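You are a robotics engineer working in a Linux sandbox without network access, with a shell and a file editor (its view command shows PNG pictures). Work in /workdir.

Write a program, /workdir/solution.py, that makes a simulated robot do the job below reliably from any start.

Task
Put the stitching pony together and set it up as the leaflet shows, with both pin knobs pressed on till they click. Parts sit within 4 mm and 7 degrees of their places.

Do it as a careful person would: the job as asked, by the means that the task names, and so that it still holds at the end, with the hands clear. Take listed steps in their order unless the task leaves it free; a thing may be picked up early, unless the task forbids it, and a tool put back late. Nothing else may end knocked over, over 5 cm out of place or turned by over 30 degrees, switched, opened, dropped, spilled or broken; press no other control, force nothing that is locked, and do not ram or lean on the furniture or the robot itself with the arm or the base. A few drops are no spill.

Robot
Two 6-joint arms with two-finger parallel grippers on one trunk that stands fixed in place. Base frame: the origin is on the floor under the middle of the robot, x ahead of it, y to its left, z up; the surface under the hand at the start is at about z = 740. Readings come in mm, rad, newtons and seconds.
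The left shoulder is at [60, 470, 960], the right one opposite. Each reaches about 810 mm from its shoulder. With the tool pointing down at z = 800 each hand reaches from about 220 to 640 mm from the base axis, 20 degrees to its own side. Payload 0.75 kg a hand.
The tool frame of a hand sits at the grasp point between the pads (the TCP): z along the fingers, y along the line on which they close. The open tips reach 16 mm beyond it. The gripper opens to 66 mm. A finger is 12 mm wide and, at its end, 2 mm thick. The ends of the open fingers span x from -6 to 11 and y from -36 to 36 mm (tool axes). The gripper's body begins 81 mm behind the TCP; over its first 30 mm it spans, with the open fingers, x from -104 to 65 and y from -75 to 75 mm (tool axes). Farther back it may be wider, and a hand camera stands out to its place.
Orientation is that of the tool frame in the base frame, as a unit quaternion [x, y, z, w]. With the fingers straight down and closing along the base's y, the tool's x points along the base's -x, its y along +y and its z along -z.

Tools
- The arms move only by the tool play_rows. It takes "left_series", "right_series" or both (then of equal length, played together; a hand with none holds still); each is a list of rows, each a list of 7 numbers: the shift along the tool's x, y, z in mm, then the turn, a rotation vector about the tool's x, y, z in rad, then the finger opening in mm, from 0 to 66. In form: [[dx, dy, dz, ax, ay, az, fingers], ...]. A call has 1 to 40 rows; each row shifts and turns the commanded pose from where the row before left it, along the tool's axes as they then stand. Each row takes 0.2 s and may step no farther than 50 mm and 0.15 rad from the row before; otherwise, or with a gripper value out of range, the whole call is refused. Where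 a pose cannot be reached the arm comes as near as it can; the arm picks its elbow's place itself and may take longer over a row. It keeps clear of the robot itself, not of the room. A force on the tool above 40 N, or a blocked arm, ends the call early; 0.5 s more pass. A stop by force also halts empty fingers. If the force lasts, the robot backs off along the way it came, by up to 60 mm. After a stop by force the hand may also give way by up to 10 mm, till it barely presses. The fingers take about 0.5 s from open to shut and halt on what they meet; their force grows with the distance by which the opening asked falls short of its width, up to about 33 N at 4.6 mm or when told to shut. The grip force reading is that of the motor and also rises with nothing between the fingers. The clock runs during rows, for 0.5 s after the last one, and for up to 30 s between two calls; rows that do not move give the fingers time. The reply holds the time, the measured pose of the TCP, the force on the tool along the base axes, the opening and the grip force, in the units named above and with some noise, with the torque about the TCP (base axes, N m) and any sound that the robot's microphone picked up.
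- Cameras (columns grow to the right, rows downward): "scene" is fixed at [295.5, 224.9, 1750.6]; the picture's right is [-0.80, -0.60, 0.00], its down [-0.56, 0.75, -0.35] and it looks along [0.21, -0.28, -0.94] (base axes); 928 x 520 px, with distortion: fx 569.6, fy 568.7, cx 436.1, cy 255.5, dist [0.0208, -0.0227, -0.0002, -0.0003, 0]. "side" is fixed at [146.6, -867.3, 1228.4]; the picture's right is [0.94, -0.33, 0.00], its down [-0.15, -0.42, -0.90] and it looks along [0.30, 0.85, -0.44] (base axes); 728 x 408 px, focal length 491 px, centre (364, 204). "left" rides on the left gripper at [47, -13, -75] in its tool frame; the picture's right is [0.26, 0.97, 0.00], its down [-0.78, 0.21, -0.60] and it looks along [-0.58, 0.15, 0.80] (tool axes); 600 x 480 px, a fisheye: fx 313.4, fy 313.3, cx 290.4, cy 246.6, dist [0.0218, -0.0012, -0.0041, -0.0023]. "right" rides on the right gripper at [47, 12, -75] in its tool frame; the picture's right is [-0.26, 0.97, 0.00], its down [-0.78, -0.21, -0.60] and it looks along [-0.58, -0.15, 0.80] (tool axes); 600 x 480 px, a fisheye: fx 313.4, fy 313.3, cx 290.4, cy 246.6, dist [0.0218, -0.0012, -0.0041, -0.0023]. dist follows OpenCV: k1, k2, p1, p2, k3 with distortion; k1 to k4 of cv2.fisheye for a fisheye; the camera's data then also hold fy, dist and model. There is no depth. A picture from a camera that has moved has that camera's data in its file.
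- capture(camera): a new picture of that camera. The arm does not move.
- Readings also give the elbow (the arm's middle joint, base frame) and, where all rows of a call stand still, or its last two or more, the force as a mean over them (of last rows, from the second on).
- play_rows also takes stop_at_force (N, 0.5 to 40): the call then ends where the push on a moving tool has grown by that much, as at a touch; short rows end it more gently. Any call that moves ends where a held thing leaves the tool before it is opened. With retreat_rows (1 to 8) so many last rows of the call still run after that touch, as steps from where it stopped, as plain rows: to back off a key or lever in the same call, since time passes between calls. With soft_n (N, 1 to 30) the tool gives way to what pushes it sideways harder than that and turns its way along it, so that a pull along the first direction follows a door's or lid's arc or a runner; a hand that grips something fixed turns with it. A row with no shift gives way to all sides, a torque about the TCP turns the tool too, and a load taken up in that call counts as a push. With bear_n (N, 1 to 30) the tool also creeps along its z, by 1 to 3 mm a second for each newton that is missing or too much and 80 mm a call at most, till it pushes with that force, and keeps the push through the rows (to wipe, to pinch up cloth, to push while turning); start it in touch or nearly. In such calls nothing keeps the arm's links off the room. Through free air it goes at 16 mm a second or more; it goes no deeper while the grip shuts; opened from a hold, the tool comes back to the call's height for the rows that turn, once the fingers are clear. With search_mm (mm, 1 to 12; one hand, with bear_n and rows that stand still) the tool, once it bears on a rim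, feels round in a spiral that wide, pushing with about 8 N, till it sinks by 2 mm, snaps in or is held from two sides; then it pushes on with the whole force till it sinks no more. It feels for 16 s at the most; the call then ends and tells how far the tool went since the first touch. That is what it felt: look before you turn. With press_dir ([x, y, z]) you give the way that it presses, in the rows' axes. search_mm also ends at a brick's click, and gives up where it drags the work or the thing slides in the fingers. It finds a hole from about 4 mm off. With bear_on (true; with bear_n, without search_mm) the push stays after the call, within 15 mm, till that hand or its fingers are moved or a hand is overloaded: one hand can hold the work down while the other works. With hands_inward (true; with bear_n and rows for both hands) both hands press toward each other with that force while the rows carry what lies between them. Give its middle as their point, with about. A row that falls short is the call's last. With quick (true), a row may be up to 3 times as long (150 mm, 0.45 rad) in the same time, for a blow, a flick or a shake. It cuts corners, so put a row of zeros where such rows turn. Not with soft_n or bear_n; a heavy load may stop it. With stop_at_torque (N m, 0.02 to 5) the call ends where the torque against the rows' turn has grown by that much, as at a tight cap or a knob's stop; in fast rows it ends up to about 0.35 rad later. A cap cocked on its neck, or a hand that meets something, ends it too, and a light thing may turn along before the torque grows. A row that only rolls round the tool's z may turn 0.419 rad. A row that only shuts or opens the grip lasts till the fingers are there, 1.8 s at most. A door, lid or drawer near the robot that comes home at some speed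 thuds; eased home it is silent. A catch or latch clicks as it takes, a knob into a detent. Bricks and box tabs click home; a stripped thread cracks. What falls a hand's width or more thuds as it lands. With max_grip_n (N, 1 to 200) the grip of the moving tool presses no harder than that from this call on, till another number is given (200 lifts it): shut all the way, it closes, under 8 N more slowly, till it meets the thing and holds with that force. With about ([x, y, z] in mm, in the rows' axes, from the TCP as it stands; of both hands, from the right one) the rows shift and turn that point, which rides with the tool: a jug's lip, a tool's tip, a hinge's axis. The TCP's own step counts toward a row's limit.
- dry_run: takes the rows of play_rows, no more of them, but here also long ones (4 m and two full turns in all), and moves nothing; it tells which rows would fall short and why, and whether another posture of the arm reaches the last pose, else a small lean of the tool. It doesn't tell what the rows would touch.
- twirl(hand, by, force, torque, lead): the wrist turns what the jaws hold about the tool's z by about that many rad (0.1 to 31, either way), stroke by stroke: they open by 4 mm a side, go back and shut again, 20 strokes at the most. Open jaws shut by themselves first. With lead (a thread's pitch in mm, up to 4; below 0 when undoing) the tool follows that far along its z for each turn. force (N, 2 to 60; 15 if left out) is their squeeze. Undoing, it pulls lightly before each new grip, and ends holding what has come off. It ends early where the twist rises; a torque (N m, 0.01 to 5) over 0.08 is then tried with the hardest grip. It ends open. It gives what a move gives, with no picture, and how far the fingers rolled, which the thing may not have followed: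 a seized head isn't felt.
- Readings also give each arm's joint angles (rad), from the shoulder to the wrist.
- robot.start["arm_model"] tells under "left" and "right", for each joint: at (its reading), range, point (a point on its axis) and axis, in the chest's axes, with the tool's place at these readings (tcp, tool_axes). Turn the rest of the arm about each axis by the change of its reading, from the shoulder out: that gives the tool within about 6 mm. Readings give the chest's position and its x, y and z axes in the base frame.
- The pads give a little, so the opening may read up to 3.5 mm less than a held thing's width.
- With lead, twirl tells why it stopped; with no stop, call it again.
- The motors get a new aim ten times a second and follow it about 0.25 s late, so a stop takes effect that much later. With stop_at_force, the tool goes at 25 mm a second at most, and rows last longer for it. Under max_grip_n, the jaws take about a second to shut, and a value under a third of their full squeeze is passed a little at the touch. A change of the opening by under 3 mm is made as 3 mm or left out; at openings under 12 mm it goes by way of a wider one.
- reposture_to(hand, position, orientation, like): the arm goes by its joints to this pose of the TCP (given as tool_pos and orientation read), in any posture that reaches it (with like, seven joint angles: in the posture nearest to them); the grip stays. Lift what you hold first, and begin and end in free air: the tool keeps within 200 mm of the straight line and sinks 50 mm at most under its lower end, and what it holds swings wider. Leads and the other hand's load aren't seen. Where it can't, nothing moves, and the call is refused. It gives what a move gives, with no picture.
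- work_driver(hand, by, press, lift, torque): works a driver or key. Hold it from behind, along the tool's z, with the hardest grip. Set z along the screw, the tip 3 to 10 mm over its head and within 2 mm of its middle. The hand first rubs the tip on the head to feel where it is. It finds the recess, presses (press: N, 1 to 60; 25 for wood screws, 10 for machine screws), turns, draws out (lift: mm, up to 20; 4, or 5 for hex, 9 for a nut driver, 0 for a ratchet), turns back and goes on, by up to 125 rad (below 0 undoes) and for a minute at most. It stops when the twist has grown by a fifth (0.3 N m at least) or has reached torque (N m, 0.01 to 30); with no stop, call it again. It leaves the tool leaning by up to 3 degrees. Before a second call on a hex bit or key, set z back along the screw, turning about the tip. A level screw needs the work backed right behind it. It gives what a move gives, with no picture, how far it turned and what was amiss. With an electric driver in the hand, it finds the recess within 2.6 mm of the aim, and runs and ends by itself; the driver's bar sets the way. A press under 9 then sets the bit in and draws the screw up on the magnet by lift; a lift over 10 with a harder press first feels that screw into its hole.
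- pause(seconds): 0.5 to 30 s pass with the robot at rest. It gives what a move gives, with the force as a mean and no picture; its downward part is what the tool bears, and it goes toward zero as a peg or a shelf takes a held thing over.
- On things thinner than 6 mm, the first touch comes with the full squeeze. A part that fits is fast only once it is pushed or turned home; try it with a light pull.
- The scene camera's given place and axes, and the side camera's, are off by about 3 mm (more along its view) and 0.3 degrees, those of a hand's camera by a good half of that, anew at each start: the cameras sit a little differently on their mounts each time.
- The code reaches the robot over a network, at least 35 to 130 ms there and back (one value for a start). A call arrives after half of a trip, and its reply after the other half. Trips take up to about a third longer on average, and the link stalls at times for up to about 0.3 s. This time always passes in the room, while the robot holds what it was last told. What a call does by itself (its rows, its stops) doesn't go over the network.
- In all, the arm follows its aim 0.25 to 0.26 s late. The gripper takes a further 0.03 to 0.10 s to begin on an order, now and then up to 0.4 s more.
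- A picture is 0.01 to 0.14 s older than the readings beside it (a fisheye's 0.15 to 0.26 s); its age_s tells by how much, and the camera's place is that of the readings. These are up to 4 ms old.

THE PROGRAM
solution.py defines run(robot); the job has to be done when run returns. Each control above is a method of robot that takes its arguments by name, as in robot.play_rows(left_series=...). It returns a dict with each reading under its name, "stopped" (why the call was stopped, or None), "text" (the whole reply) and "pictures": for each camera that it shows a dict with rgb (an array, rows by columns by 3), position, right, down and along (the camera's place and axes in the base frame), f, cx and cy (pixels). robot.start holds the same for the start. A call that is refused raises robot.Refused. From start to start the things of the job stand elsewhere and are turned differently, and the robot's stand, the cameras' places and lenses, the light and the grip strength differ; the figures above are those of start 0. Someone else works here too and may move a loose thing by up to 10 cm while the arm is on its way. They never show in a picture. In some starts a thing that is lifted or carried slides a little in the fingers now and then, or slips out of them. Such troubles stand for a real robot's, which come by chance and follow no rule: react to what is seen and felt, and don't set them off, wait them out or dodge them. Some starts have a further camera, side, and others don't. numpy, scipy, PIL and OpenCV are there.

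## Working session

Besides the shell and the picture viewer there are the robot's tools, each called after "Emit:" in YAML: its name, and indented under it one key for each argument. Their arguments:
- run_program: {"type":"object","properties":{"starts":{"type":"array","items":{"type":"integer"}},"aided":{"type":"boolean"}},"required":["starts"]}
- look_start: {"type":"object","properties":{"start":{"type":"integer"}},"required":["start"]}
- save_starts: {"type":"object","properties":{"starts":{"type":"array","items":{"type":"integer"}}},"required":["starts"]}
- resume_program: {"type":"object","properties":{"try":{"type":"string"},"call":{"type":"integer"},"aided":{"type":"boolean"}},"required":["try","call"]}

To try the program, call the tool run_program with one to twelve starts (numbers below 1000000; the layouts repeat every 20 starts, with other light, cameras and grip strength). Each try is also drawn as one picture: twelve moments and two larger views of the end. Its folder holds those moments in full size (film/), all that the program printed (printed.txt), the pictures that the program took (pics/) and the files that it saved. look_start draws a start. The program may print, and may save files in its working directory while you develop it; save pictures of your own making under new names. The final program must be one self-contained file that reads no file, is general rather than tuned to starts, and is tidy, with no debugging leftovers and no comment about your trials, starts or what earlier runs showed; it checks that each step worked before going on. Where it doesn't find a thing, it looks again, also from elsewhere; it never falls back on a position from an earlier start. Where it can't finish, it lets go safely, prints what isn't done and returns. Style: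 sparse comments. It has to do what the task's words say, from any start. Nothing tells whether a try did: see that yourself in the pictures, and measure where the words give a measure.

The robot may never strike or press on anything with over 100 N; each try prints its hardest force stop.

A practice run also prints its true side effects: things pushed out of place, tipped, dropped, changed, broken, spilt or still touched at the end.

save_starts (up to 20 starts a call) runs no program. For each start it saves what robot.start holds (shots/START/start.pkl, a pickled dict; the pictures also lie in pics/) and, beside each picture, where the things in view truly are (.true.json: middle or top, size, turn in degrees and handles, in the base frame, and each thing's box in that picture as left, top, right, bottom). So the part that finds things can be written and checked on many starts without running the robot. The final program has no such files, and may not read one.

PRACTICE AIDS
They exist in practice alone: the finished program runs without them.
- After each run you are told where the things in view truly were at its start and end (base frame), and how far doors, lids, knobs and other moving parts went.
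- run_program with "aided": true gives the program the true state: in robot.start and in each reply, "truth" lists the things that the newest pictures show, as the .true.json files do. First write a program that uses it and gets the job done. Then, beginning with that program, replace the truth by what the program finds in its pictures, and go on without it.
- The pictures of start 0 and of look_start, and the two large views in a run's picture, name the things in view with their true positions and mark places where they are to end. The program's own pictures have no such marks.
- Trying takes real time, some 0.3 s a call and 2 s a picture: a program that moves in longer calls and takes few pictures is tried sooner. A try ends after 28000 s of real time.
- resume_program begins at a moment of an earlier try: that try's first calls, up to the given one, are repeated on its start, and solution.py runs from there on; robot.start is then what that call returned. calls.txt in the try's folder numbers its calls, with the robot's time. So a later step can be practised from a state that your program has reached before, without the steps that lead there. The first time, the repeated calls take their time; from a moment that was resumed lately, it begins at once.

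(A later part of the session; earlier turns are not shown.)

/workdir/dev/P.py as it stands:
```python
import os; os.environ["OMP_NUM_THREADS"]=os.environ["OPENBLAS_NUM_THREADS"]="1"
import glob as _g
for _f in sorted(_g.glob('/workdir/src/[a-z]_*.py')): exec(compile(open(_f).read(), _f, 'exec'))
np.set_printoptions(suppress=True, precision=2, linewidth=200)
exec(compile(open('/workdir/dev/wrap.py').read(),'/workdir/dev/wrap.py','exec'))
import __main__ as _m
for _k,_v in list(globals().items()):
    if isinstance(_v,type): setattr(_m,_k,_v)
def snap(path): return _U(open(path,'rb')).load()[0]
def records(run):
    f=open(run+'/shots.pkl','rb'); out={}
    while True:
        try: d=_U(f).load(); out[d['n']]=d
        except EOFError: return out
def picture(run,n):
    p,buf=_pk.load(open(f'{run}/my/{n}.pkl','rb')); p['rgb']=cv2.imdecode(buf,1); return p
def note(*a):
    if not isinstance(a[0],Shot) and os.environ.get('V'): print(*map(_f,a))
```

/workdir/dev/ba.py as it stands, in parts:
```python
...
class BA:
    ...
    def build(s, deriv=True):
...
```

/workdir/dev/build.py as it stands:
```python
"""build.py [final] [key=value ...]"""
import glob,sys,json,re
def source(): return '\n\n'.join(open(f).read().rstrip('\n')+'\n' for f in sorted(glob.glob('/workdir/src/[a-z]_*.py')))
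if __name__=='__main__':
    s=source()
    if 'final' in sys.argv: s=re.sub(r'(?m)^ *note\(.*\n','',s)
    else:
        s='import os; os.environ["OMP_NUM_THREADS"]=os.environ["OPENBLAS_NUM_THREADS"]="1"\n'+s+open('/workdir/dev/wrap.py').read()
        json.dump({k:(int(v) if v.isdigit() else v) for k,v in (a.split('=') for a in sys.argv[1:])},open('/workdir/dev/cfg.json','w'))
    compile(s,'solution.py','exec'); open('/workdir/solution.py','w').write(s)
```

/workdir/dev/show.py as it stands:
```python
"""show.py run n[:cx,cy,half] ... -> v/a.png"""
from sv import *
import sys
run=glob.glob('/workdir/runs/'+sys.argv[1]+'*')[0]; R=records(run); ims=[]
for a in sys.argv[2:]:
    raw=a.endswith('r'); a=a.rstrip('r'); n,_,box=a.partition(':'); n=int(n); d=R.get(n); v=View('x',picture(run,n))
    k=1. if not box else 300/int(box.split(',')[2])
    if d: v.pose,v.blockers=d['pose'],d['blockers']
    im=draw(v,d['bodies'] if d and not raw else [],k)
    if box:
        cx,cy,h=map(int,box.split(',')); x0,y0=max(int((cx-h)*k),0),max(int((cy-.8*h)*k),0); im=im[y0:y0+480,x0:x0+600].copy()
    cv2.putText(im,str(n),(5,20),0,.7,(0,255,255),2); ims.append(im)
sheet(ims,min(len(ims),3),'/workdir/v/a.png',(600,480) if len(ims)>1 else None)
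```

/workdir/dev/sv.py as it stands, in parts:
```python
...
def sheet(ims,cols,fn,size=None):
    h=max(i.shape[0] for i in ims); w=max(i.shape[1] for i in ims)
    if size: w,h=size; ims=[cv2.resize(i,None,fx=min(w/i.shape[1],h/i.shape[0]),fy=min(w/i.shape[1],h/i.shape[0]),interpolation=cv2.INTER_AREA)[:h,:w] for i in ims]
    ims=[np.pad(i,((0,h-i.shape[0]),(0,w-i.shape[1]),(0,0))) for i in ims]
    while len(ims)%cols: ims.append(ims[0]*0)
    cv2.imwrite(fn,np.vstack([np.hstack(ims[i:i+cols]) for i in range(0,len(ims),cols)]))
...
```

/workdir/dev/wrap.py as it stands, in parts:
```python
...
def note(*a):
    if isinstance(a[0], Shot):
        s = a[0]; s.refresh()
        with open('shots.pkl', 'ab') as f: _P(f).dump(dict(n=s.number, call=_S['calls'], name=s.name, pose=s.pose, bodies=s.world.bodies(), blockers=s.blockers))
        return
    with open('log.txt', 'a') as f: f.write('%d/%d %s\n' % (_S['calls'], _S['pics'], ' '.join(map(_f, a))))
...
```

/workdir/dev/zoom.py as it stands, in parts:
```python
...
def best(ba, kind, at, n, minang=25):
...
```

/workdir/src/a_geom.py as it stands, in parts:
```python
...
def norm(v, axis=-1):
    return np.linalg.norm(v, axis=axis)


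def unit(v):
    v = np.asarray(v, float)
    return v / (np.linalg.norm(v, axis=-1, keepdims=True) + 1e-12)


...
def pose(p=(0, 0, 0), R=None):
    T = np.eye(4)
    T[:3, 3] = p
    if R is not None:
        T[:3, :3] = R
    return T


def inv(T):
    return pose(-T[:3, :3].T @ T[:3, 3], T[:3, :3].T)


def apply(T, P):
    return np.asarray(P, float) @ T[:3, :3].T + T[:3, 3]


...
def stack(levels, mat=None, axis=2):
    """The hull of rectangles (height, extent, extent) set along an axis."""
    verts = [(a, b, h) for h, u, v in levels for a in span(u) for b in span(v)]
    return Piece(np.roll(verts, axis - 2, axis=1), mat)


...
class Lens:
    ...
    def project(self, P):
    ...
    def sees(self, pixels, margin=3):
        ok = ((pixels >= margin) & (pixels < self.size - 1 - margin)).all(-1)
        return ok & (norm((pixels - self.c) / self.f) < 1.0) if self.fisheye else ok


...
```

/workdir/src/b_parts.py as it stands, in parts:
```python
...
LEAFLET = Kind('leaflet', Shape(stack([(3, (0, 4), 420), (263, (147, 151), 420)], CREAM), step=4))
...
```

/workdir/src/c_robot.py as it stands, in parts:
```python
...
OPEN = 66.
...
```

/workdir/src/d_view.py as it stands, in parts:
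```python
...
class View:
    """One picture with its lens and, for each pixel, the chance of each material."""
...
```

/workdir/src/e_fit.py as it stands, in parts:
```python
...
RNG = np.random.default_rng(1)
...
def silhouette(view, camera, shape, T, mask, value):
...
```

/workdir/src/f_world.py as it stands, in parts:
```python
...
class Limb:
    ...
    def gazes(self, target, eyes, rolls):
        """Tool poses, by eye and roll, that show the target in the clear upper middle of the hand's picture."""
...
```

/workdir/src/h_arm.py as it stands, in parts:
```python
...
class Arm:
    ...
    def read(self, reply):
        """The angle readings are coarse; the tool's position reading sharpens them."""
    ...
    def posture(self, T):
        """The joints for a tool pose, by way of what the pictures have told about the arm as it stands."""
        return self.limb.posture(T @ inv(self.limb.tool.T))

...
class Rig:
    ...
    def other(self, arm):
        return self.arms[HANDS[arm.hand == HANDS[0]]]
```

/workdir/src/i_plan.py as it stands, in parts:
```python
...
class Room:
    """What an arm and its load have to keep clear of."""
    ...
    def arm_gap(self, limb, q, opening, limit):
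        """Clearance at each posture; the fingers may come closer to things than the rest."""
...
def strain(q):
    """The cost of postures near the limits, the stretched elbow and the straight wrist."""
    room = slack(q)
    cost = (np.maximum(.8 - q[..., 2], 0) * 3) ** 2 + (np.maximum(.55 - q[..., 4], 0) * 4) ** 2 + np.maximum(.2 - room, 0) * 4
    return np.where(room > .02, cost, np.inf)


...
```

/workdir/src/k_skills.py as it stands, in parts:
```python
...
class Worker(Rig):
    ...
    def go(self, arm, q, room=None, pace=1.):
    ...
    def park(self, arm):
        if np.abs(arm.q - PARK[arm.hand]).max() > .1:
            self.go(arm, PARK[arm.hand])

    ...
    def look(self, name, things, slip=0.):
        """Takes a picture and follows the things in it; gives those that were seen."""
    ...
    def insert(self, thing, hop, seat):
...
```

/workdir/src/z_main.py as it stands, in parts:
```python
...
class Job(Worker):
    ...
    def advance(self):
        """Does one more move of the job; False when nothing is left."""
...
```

```bash
cd /workdir; mv src/zz_exp.py dev/exp_grasp.py; grep -E "PLAN|gripped|lifted|seated|release|down|TEXT|advance" runs/016_start28/log.txt | grep -v advance | cut -c1-150; grep CRASH runs/016_start28/log.txt | tr '|' '\n' | tail -6; echo; grep -E "PLAN|gripped|lifted|seated|release|down|TEXT" runs/016_start8/log.txt | cut -c1-150;  grep CRASH runs/016_start8/log.txt | tr '|' '\n' | tail -4
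```

```text
32/14 PLAN spacer (left) 4.04 grasp [10.9 0.0 49.6] [-0.4 -0.0 -0.9] 43.80
41/17   gripped 43.40 43.80
45/19   lifted 43.40 [0.5 -0.2 -0.8 -0.3 -1.1 0.1]
63/25   before release [-2.8 0.2 -0.0 -0.2 1.0 -0.1]
69/27   seated spacer [2.4 0.1 -0.5 -0.2 -1.3 0.7]
69/27 PLAN jaw (left) 5.08 grasp [14.7 0.0 136.7] [-0.8 -0.0 -0.6] 43.80
82/30   gripped 43.00 43.80
86/32   lifted 43.00 [-0.4 0.0 0.6 0.2 0.5 -0.8]
111/38   before release [0.3 -0.4 0.6 0.4 -0.3 0.4]
117/40   seated jaw [0.5 -0.3 1.1 -0.2 -0.3 -1.8]
117/40 PLAN jaw (left left) 16.65 grasp [9.9 0.0 52.4] [-0.9 -0.0 -0.4] 43.80
127/43   gripped 43.80 43.80
131/45   lifted 43.80 [-0.5 0.7 1.1 4.5 1.4 1.7]
135/46   down [0.6 -0.1 -1.1 -0.1 0.0 0.3]
140/47 PLAN jaw (left) 4.57 grasp [3.1 0.0 128.6] [0.4 -0.0 -0.9] 43.80
149/50   gripped 43.00 43.80
153/52   lifted 43.00 [0.9 -0.1 0.4 0.0 0.5 0.0]
176/58   before release [-0.0 0.8 0.1 0.1 0.2 0.2]
182/60   seated jaw [-0.1 1.2 0.7 0.3 0.0 0.4]
182/60 PLAN cover (left) 5.24 grasp [3.4 0.0 28.9] [-0.5 0.0 -0.9] 50.50
195/63   gripped 50.20 50.50
199/65   lifted 50.20 [-0.9 -0.0 -1.4 0.0 -0.1 0.1]
222/71   before release [-1.3 -0.3 -0.3 -0.3 0.6 0.1]
228/73   seated cover [-1.2 0.3 0.6 0.2 0.8 0.2]
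228/73 PLAN cover (right right) 11.50 grasp [0.0 -18.9 29.3] [0.0 0.6 -0.8] 18.00
242/76   gripped 17.60 18.00
246/78   lifted 17.60 [-1.2 -0.1 0.1 0.1 -0.1 0.7]
250/79   down [1.2 -0.3 -0.2 0.0 -0.2 -0.2]
255/80 PLAN cover (right) 5.88 grasp [-3.4 -0.0 28.9] [0.5 -0.0 -0.9] 50.50
268/83   gripped 50.10 50.50
272/85   lifted 50.10 [-3.6 -0.2 -1.4 -0.6 -0.1 -0.3]
296/91   before release [1.0 -0.2 0.1 -0.1 -0.9 0.4]
302/93   seated cover [-0.5 -0.3 0.7 -0.0 -0.8 -0.9]
302/93 PLAN draw bar (right) 8.19 grasp [68.6 0.0 -5.3] [-0.1 0.0 1.0] 33.60
315/96   gripped 33.00 33.60
319/98   lifted 33.00 [-0.4 0.0 1.0 -0.1 -0.4 -0.8]
361/104   before release [-0.9 -1.0 -0.8 -0.4 -0.3 -0.5]
367/106   seated draw bar [-0.8 0.6 0.5 0.6 0.3 0.3]
367/106 PLAN washer (right left) 11.81 grasp [6.0 0.0 27.6] [-0.3 0.0 -1.0] 39.60
377/109   gripped 38.70 39.60
381/111   lifted 38.70 [1.9 0.2 1.0 0.4 0.7 0.2]
385/112   down [-1.8 -0.7 0.8 -0.1 0.2 0.1]
390/113 PLAN washer (left) 6.43 grasp [3.8 0.0 29.0] [-0.4 0.0 -0.9] 39.60
400/116   gripped 38.70 39.60
404/118   lifted 38.70 [-0.0 -0.0 -1.1 0.3 -0.6 -0.1]
432/124   before release [-1.3 -0.4 -0.8 0.1 1.0 0.4]
438/126   seated washer [-0.7 1.5 -0.4 -0.3 -0.5 -0.8]
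438/126 PLAN wedge (right left) 11.61 grasp [0.0 9.7 48.7] [0.0 -0.6 -0.8] 16.80
449/129   gripped 16.20 16.80
453/131   lifted 16.20 [1.3 -0.1 -0.7 -0.1 1.2 -0.0]
457/132   down [0.1 1.5 -1.6 0.0 0.1 -0.3]
462/133 PLAN wedge (left) 4.89 grasp [-3.4 0.0 58.9] [0.5 -0.0 -0.9] 19.60
475/136   gripped 18.90 19.60
479/138   lifted 18.90 [-1.9 -0.2 -2.4 -0.9 -0.6 0.5]
507/144   before release [1.7 1.1 9.2 -0.4 -0.4 0.6]
513/146   seated wedge [-0.5 -0.1 10.7 -0.7 2.3 0.3]
513/146 PLAN reel pin (left) 4.01 grasp [3.0 0.0 48.0] [0.0 0.0 -1.0] 9.90
524/149   gripped 8.50 9.90
528/151   lifted 8.50 [0.4 -0.1 0.9 -0.4 0.1 -0.0]
551/157   before release [-0.8 0.1 2.5 0.1 0.1 -0.2]
557/159   seated reel pin [-0.3 -0.1 0.8 -0.4 0.2 -0.2]
557/159 PLAN reel pin (left) 4.01 grasp [3.0 0.0 48.0] [0.0 0.0 -1.0] 9.90
568/162   gripped 8.50 9.90
572/164   lifted 8.50 [-0.4 0.0 0.4 -0.3 0.1 0.0]
596/170   before release [-0.7 0.1 1.2 0.1 0.3 0.1]
602/172   seated reel pin [-0.4 -0.2 0.8 -0.0 0.0 0.1]
602/172 PLAN gold reel (right) 5.10 grasp [6.7 3.8 42.7] [-0.7 -0.4 -0.6] 35.60
615/175   gripped 36.60 35.60
619/177   lifted 36.60 [-0.3 -0.0 -0.1 0.0 0.2 -0.0]
653/183   before release [-0.6 -0.7 -1.0 0.2 -0.5 0.2]
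659/185   seated gold reel [-0.8 0.1 0.0 -0.3 0.0 0.2]
659/185 PLAN blue reel (right left) 8.65 grasp [3.0 0.0 27.5] [0.0 0.0 -1.0] 35.60
    self.fetch(thing, hops[0])
    ~~~~~~~~~~^^^^^^^^^^^^^^^^
  File "solution.py", line 1966, in fetch
    raise Trouble('the %s is not where it was' % thing.kind.name)
<run_path>.Trouble: the blue reel is not where it was


32/14 PLAN spacer (left) 4.04 grasp [-10.9 0.0 49.6] [0.4 -0.0 -0.9] 43.80
41/17   gripped 43.30 43.80
45/19   lifted 43.30 [0.0 -0.3 1.4 -0.3 -1.0 0.3]
68/25   before release [1.5 3.5 11.5 1.1 0.2 -0.4]
74/27   seated spacer [0.5 3.6 12.0 4.2 -0.8 -4.0]
74/27 PLAN jaw (left) 5.11 grasp [18.3 0.0 131.9] [-0.8 -0.0 -0.6] 43.80
86/30   gripped 43.10 43.80
90/32   lifted 43.10 [-0.0 -0.1 0.2 -0.0 -0.0 -0.2]
116/38   before release [-0.8 0.0 0.1 0.4 0.4 0.4]
122/40   seated jaw [-0.2 0.1 0.1 0.1 0.3 0.8]
122/40 PLAN jaw (left left) 15.73 grasp [10.8 0.0 71.0] [-1.0 0.0 -0.3] 43.80
136/43   gripped 43.10 43.80
140/45   lifted 43.10 [0.6 -0.1 -0.1 -0.1 0.1 0.0]
145/46   down [-0.2 2.9 -0.5 0.2 0.5 -0.4]
150/47 PLAN jaw (left) 4.94 grasp [-0.4 -0.0 136.9] [0.4 0.0 -0.9] 43.80
  File "solution.py", line 1966, in fetch
    raise Trouble('the %s is not where it was' % thing.kind.name)
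<run_path>.Trouble: the jaw is not where it was
```

```bash
cd /workdir && awk -F/ '$1>=480 && $1<=513' runs/016_start28/log.txt | grep -v settle | cut -c1-150; tail -12 runs/016_start28/log.txt | grep look; cd dev; python3 show.py 016_start28 143 145 145r 146 184 186
```

```text
480/138 travel left miss [5.2 -0.1 5.2 -5.6 -2.1 6.7]
481/139     look left base (True 0.84 197 0.68) [-0.1 -0.0 0.0 -0.0 0.0 0.0]
481/139     look left draw bar (True 0.78 107 1.94) [0.1 0.1 0.0 -0.0 0.0 -0.1]
481/139     look left wedge (True 0.88 113 0.66) [-0.1 0.1 -0.1 -0.0 0.4 0.3]
482/139 travel right miss [-6.1 -3.0 6.8 -2.9 -8.7 -4.4]
483/140     look right base (True 0.81 416 1.16) [0.0 -0.0 -0.0 0.0 -0.0 0.0]
483/140     look right draw bar (True 0.71 125 0.86) [0.0 -0.0 -0.0 0.0 0.0 -0.0]
483/140     look right wedge (True 0.71 49 2.13) [-0.8 -0.2 0.9 -0.1 -0.1 -0.1]
491/141     look left base (True 0.79 199 0.86) [-0.0 0.0 0.0 -0.0 -0.0 -0.0]
491/141     look left draw bar (True 0.85 120 0.74) [0.0 0.0 0.0 0.0 0.0 -0.0]
491/141     look left wedge (True 0.89 114 0.68) [0.1 0.1 -0.1 0.0 0.0 0.2]
492/142     look right base (True 0.79 418 0.63) [-0.0 -0.0 -0.0 0.0 0.0 0.0]
492/142     look right draw bar (True 0.74 125 0.63) [0.0 -0.0 0.0 0.0 0.0 -0.0]
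492/142     look right wedge (True 0.63 51 1.09) [-0.2 -0.0 0.2 -0.0 -0.1 -0.1]
492/142   doubt [0.3 0.2 0.3 0.3 0.3 0.4]
497/142   enter 29 [0.5 -0.7 -0.7] [-7.5 6.4 0.5]
498/142   enter 26 [0.3 0.5 -1.8] [2.7 -1.8 1.1]
499/142   enter 22 [-1.3 1.3 -4.0] [-5.9 5.1 0.7]
500/142   enter 16 [-0.2 0.3 -0.9] [1.3 0.1 3.0]
501/142   enter 10 [0.3 -0.6 3.3] [-0.8 2.2 7.4]
502/142   enter 4 [0.7 -1.6 8.4] [-1.8 2.5 12.2]
503/142   enter 0 [0.5 -2.4 10.5] [-2.5 3.3 13.5]
504/142   enter -3 [1.2 -2.5 11.9] [-9.7 9.2 15.1]
506/143     look left base (True 0.80 213 0.91) [-0.0 -0.0 0.0 -0.0 0.0 0.0]
506/143     look left draw bar (False 0.40 125 2.06) [0.0 0.0 0.0 0.0 0.0 0.0]
506/143     look left wedge (True 0.79 88 0.73) [-0.3 -0.1 -0.2 -0.1 0.7 -0.3]
507/144     look right base (True 0.83 432 0.69) [-0.0 0.0 -0.0 0.0 -0.0 0.0]
507/144     look right draw bar (False 0.17 114 0.36) [0.0 0.0 0.0 0.0 0.0 0.0]
507/144     look right wedge (True 0.85 29 1.65) [-0.6 -0.1 0.7 -0.1 -0.1 0.1]
507/144   before release [1.7 1.1 9.2 -0.4 -0.4 0.6]
512/145     look left base (True 0.88 204 0.97) [-0.3 -0.2 0.0 -0.0 0.0 0.0]
512/145     look left draw bar (True 0.85 82 1.64) [0.3 -0.1 0.0 -0.0 0.0 0.1]
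512/145     look left wedge (True 0.76 101 1.89) [1.0 -1.0 1.7 -0.8 2.4 -0.1]
513/146     look right base (True 0.76 432 0.53) [-0.1 0.0 -0.0 0.0 0.0 0.0]
513/146     look right draw bar (True 0.74 114 0.88) [0.1 -0.0 0.0 0.0 -0.0 -0.0]
513/146     look right wedge (True 0.73 53 2.55) [-2.4 -0.2 1.9 0.2 0.0 0.0]
513/146   seated wedge [-0.5 -0.1 10.7 -0.7 2.3 0.3]
513/146 == advance cpu 63.35 t 682.70
513/146 PLAN reel pin (left) 4.01 grasp [3.0 0.0 48.0] [0.0 0.0 -1.0] 9.90
659/185     look left base (True 0.83 217 0.42) [-0.0 -0.1 -0.0 -0.0 -0.0 -0.0]
659/185     look left reel pin (True 0.88 21 0.35) [-0.0 -0.0 0.0 0.0 0.0 -0.0]
659/185     look left gold reel (True 0.65 142 0.78) [-0.1 -0.8 1.3 0.0 0.5 -0.1]
662/186     look right blue reel (False 0.16 179 0.87) [0.0 0.0 0.0 0.0 0.0 0.0]
662/186     look right base None [0.0 0.0 0.0 0.0 0.0 0.0]
```

View /workdir/v/a.png

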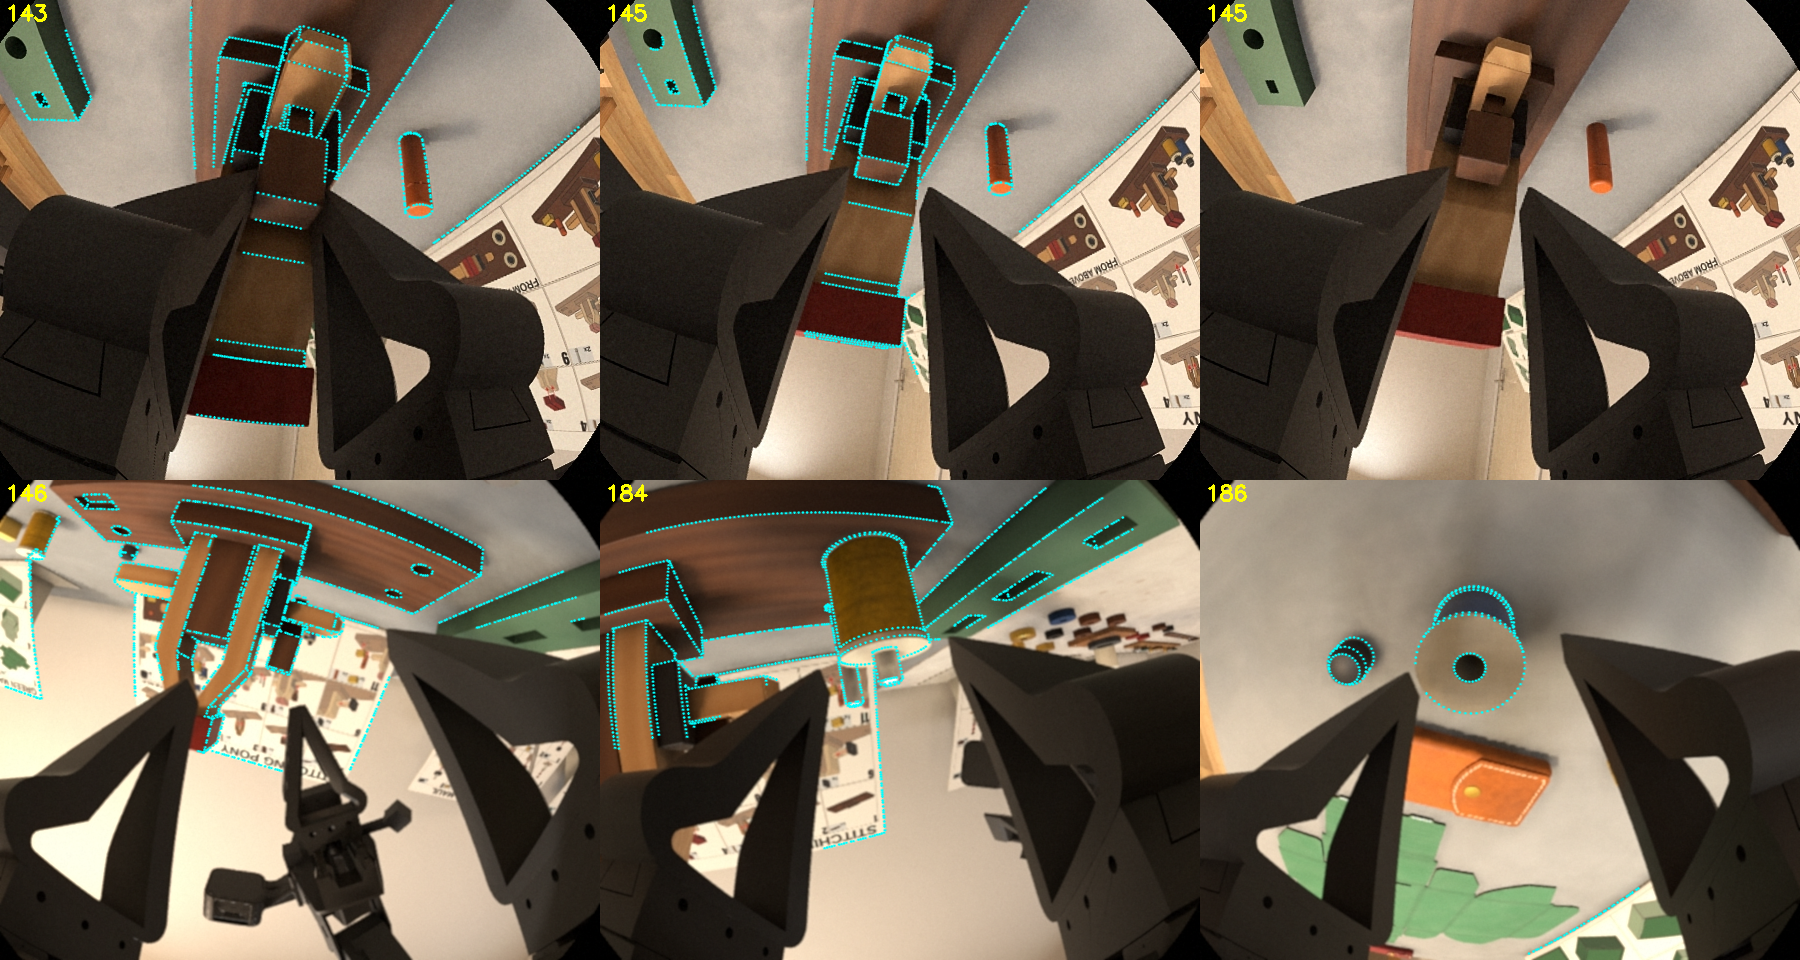

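```bash
cd /workdir/dev; python3 show.py 016_start28 142:355,125,60r 146:385,135,60r 146:385,135,60 145:285,120,70r 186:270,170,80r 134:290,150,70r; python3 - <<'EOF'
import cv2,glob
print(glob.glob('/workdir/runs/008_start0/pics/*.png')[:3], len(glob.glob('/workdir/runs/008_start0/pics/*.png')))
EOF
```

```text
['/workdir/runs/008_start0/pics/136_right.png', '/workdir/runs/008_start0/pics/221_right.png', '/workdir/runs/008_start0/pics/065_left.png'] 52
```

View /workdir/v/a.png

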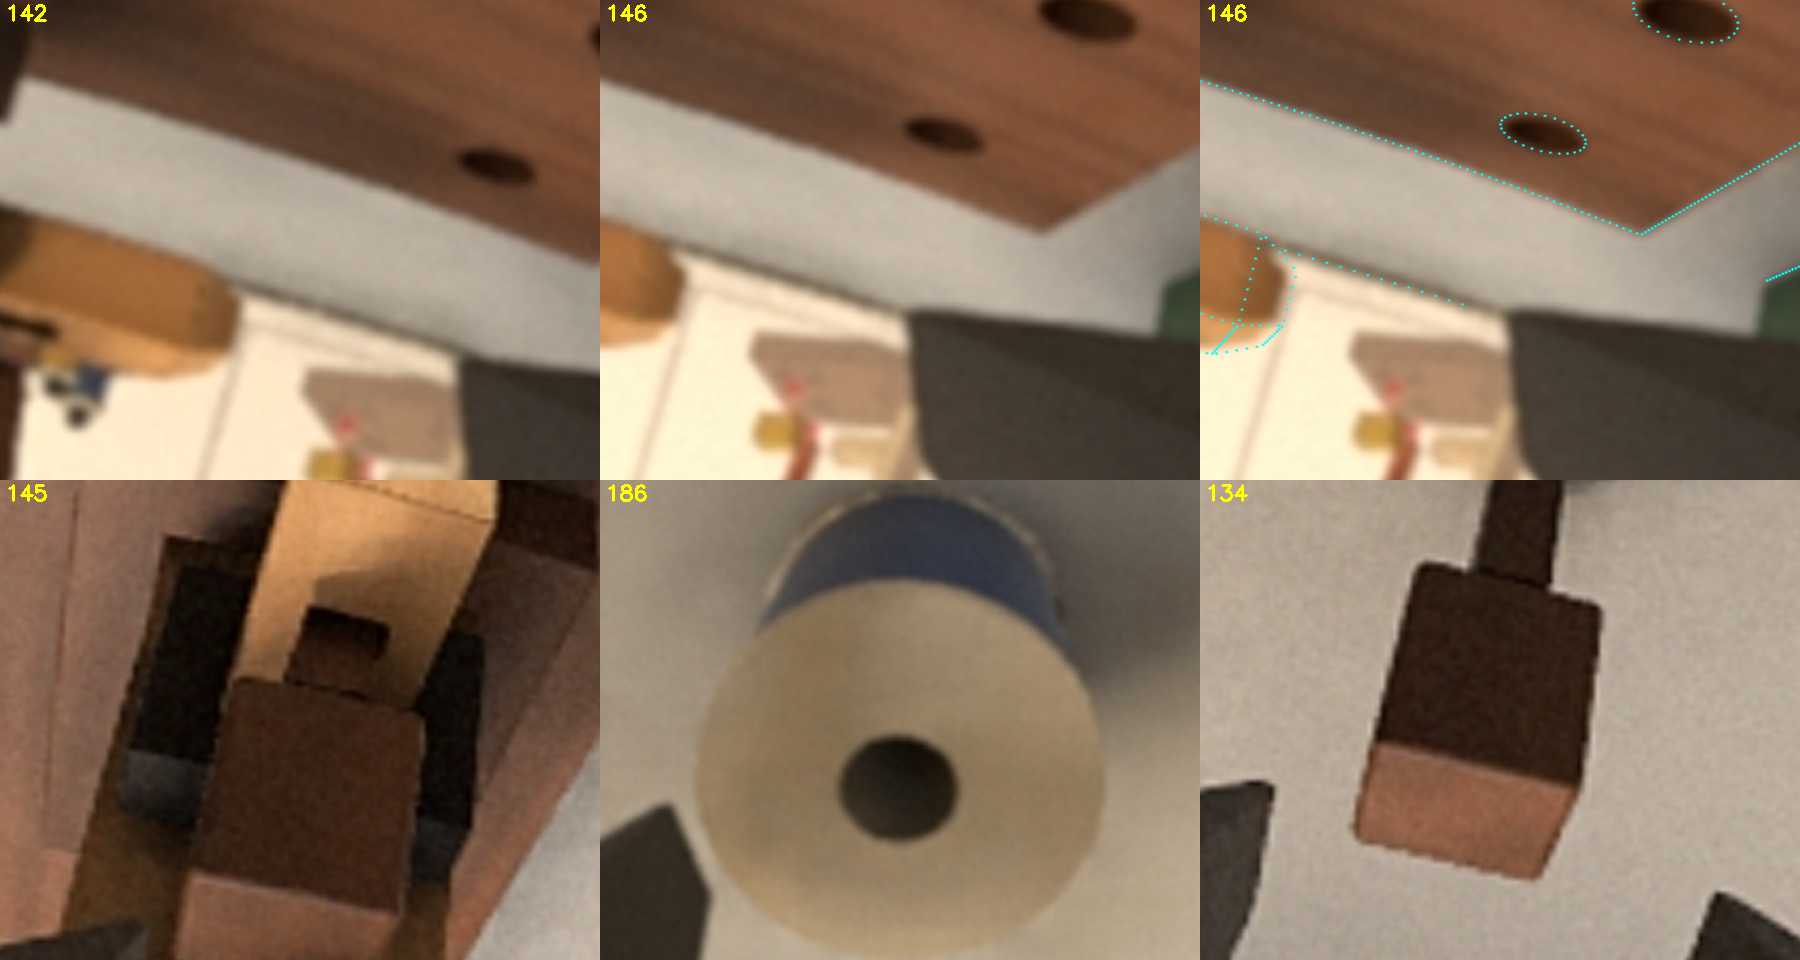

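```bash
cd /workdir/dev; python3 show.py 016_start28 140:290,150,60r 146:285,135,60r 146:285,135,60; ls ../runs/003_start0/pics/*.png ../runs/009_start0/pics/*.png ../runs/002_start0/pics/*.png| xargs -n1 basename | tr '\n' ' '; ls /tmp/*.png | head -50 | tr '\n' ' '
```

```text
000_left.png 000_right.png 000_scene.png 000_side.png 000_left.png 000_right.png 000_scene.png 000_side.png 007_left.png 000_left.png 000_right.png 000_scene.png 000_side.png 005_left.png 007_right.png 010_left.png 012_right.png 014_left.png 017_right.png 019_left.png 021_right.png 024_left.png 026_right.png 028_left.png 031_right.png 036_side.png 038_side.png 040_side.png 043_side.png 045_side.png 047_side.png 050_side.png ls: cannot access '/tmp/*.png': No such file or directory
```

View /workdir/v/a.png

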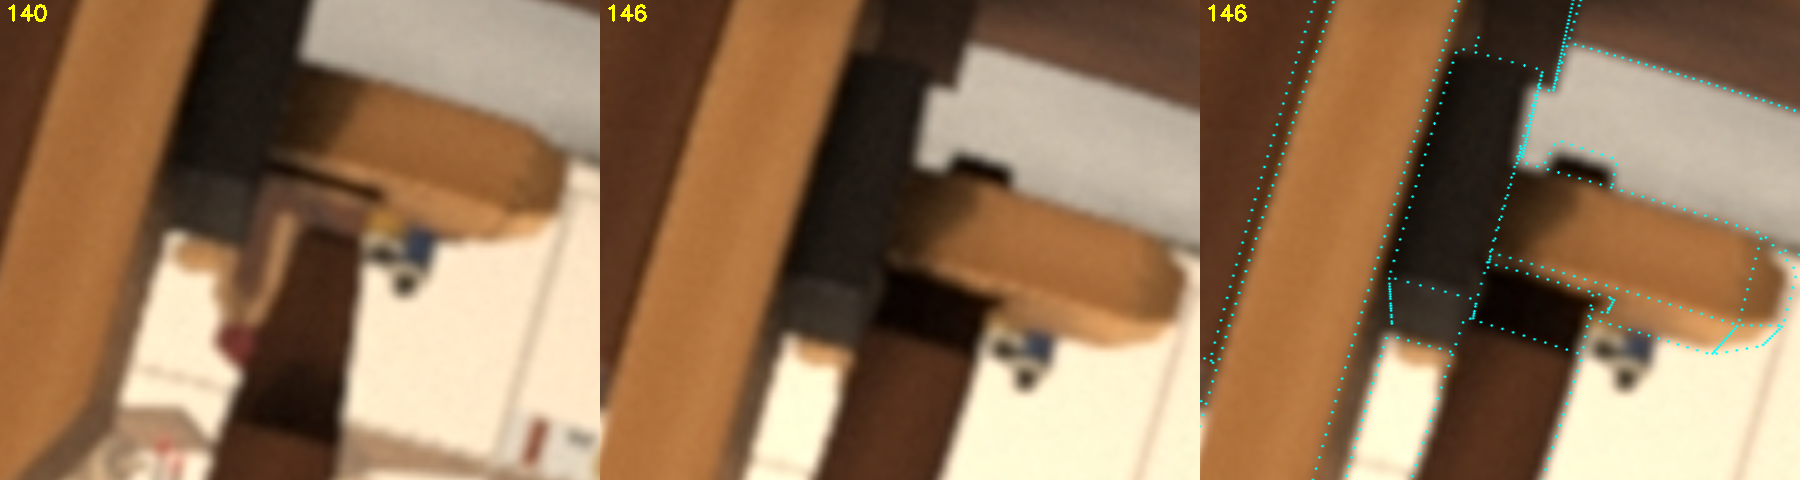

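```bash
cd /workdir/dev; cat > /tmp/s.py <<'EOF'
import sys; sys.path.insert(0,'/workdir/dev')
from sv import *
fs=sorted(glob.glob('/workdir/runs/002_start0/pics/0[0-3]*_[lr]*.png'))[2:]
ims=[cv2.imread(f) for f in fs]
for i,f in zip(ims,fs): cv2.putText(i,f[-13:-4],(5,30),0,1,(0,255,255),2)
sheet(ims,6,'/workdir/v/a.png',(250,200))
EOF
python3 /tmp/s.py
```

```text
Traceback (most recent call last):
  File "/tmp/s.py", line 6, in <module>
    sheet(ims,6,'/workdir/v/a.png',(250,200))
    ~~~~~^^^^^^^^^^^^^^^^^^^^^^^^^^^^^^^^^^^^
  File "/workdir/dev/sv.py", line 25, in sheet
    h=max(i.shape[0] for i in ims); w=max(i.shape[1] for i in ims)
ValueError: max() iterable argument is empty
```

View /workdir/v/a.png

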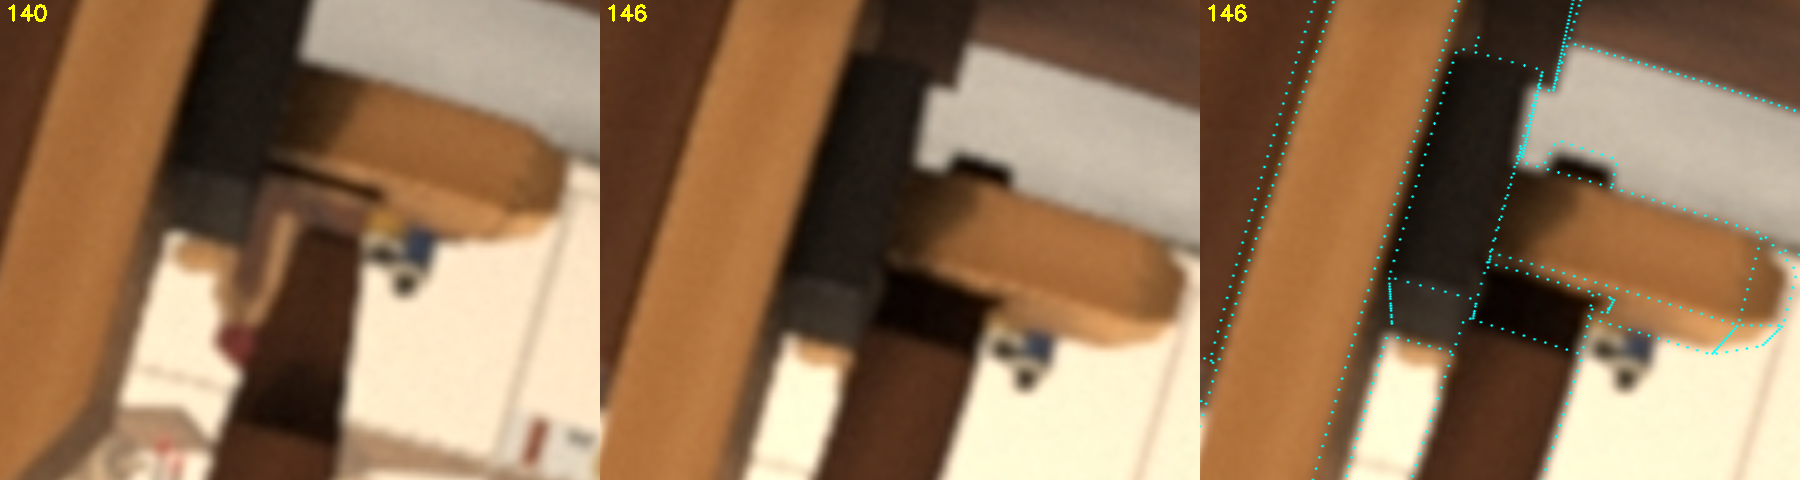

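```bash
cd /workdir/dev; sed -i 's/002_start0/003_start0/' /tmp/s.py; python3 /tmp/s.py
```

```text
(no output)
```

View /workdir/v/a.png

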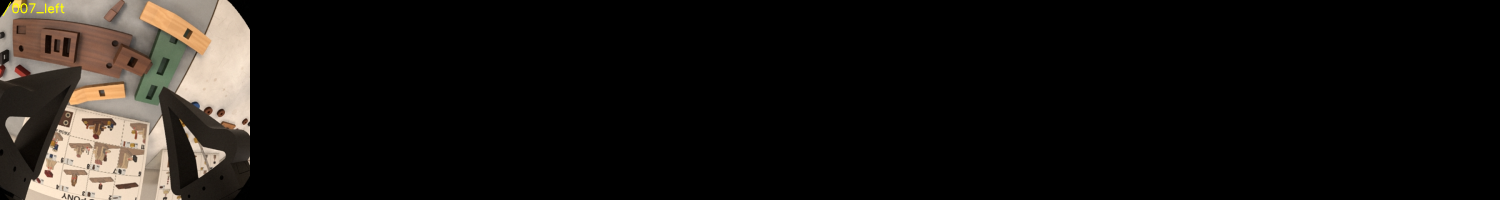

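```bash
cd /workdir && python3 - <<'EOF'
p='dev/build.py'; s=open(p).read()
s=s.replace("+s+open('/workdir/dev/wrap.py').read()","+s+''.join(open('/workdir/dev/'+a[4:]).read() for a in sys.argv if a.startswith('exp='))+open('/workdir/dev/wrap.py').read()")
open(p,'w').write(s)
EOF
cat > dev/exp_leaf.py <<'EOF'
def run(robot):
    job = Job(robot); job.advance(); sc = job.scene
    leaf = min((t for t in sc.things if t.kind is LEAFLET), key=lambda t: abs(t.pose[1, 3]))
    n = leaf.pose[:3, :3] @ unit([-260, 0, 147])
    for f, y in [(.45, 130), (.45, 40), (.45, -50), (.45, -140), (.17, -160), (.17, -80), (.17, 0), (.17, 90)]:
        target = apply(leaf.pose, [147 * f, y, 3 + 260 * f]); best = None
        for arm in job.arms.values():
            eyes = target + unit(n + RNG.normal(size=(60, 3)) * .25) * RNG.uniform(85, 150, (60, 1))
            Q = arm.limb.posture(arm.limb.gazes(target, eyes, np.arange(12) * np.pi / 6))
            c = (norm(eyes - target)[:, None] / (unit(eyes - target) @ n)[:, None] + 10 * strain(Q)).ravel(); Q = Q.reshape(-1, 6)
            k = np.argsort(c)[:np.isfinite(c).sum()]
            if len(k):
                k = k[Room(sc).arm_gap(arm.limb, Q[k], OPEN, 15) > 14]
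            if len(k) and (best is None or c[k[0]] < best[0]): best = c[k[0]], arm, Q[k[0]]
        if best:
            job.park(job.other(best[1])); job.go(best[1], best[2]); job.look(best[1].hand, [sc.base]); note('LEAF', f, y, best[0], leaf.pose.ravel() * 1000)
EOF
python3 dev/build.py exp=exp_leaf.py
```

```text
(no output)
```

Emit:
run_program:
  starts: [8]

```text
start 8: the program ran to its end; ended at 151 s after 52 calls; force stops 0; side effects: none; picture: runs/017_start8/film.png
truly, at the start (base frame, mm): stitching pony base middle [485.0, 5.0, 761.0], turned -90.0 degrees; spacer block middle [317.0, 230.0, 781.0], turned -42.0 degrees; pony jaw middle [609.0, 139.0, 758.0], turned 92.0 degrees; leather jaw cover middle [392.0, 14.0, 751.0], turned -1.0 degrees; pony jaw middle [510.0, 330.0, 758.0], turned -90.0 degrees; leather jaw cover middle [681.0, -269.0, 751.0], turned -110.0 degrees; draw bar middle [297.0, -153.0, 747.0], turned -112.0 degrees; leather washer middle [387.0, -60.0, 757.0], turned 21.0 degrees; wedge middle [634.0, -93.0, 768.0], turned -40.0 degrees; reel pin middle [303.0, 133.0, 785.0], turned -87.0 degrees; thread reel middle [526.0, -251.0, 764.0], turned -174.0 degrees; reel pin middle [306.0, 87.0, 785.0], turned -87.0 degrees; thread reel middle [403.0, -283.0, 764.0], turned -154.0 degrees; needle case middle [584.0, -8.0, 771.0], turned 163.0 degrees; beeswax block middle [529.0, -327.0, 752.0], turned -172.0 degrees; pin knob middle [607.0, -165.0, 749.0], turned 135.0 degrees
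truly, at the end (base frame, mm): stitching pony base middle [485.0, 5.0, 761.0], turned -90.0 degrees; spacer block middle [317.0, 230.0, 781.0], turned -42.0 degrees; pony jaw middle [609.0, 139.0, 758.0], turned 92.0 degrees; leather jaw cover middle [392.0, 14.0, 751.0], turned -1.0 degrees; pony jaw middle [510.0, 330.0, 758.0], turned -90.0 degrees; leather jaw cover middle [681.0, -269.0, 751.0], turned -110.0 degrees; draw bar middle [297.0, -153.0, 747.0], turned -112.0 degrees; leather washer middle [387.0, -60.0, 757.0], turned 21.0 degrees; wedge middle [634.0, -93.0, 768.0], turned -40.0 degrees; reel pin middle [303.0, 133.0, 785.0], turned -87.0 degrees; thread reel middle [526.0, -251.0, 764.0], turned -174.0 degrees; reel pin middle [306.0, 87.0, 785.0], turned -87.0 degrees; thread reel middle [403.0, -283.0, 764.0], turned -154.0 degrees; needle case middle [584.0, -8.0, 771.0], turned 163.0 degrees; beeswax block middle [529.0, -327.0, 752.0], turned -172.0 degrees; pin knob middle [607.0, -165.0, 749.0], turned 135.0 degrees
```

```bash
cd /workdir/dev && grep -E "LEAF|CRASH" ../runs/017_start8/log.txt | cut -c1-50 && cat > /tmp/s.py <<'EOF'
import sys; sys.path.insert(0,'/workdir/dev')
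from sv import *
run='/workdir/runs/017_start8'; R=records(run); k=4.
v,u=np.mgrid[0:int(190*k),0:int(420*k)]; f=(190-v/k)/298.7; y=210-u/k
out=np.zeros(u.shape+(3,),np.uint8); best=np.full(u.shape,1e9)
for n,d in R.items():
    T=min((T for s,T in d['bodies'] if s is LEAFLET.shape),key=lambda T:abs(T[1,3])); V=View('x',picture(run,n))
    P=apply(inv(d['pose'])@T,np.stack([147*f,y,3+260*f],-1)); uv=V.lens.project(P).astype(np.float32)
    m=np.zeros(V.rgb.shape[:2],np.uint8)
    for sh,B in d['blockers']: silhouette(V,d['pose'],sh,B,m,1)
    m=cv2.dilate(m,np.ones((15,15),np.uint8))
    c=np.where(V.lens.sees(uv)&(cv2.remap(m,uv,None,0)==0),norm(P),1e10); im=cv2.remap(V.rgb[:,:,::-1],uv,None,cv2.INTER_CUBIC)
    out[c<best]=im[c<best]; best=np.minimum(best,c)
cv2.imwrite('/workdir/v/leaf.png',out)
EOF
python3 /tmp/s.py
```

```text
35/15 LEAF 0.45 130 128.43 [995.8 -91.4 -0.0 69841
38/16 LEAF 0.45 40 157.95 [995.8 -91.4 -0.0 698412
41/17 LEAF 0.45 -50 181.53 [995.8 -91.4 -0.0 69841
44/18 LEAF 0.45 -140 130.11 [995.8 -91.4 -0.0 6984
47/19 LEAF 0.17 -160 122.93 [995.8 -91.4 -0.0 6984
49/20 LEAF 0.17 -80 149.37 [995.8 -91.4 -0.0 69841
52/21 LEAF 0.17 90 125.35 [995.8 -91.4 -0.0 698412
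```

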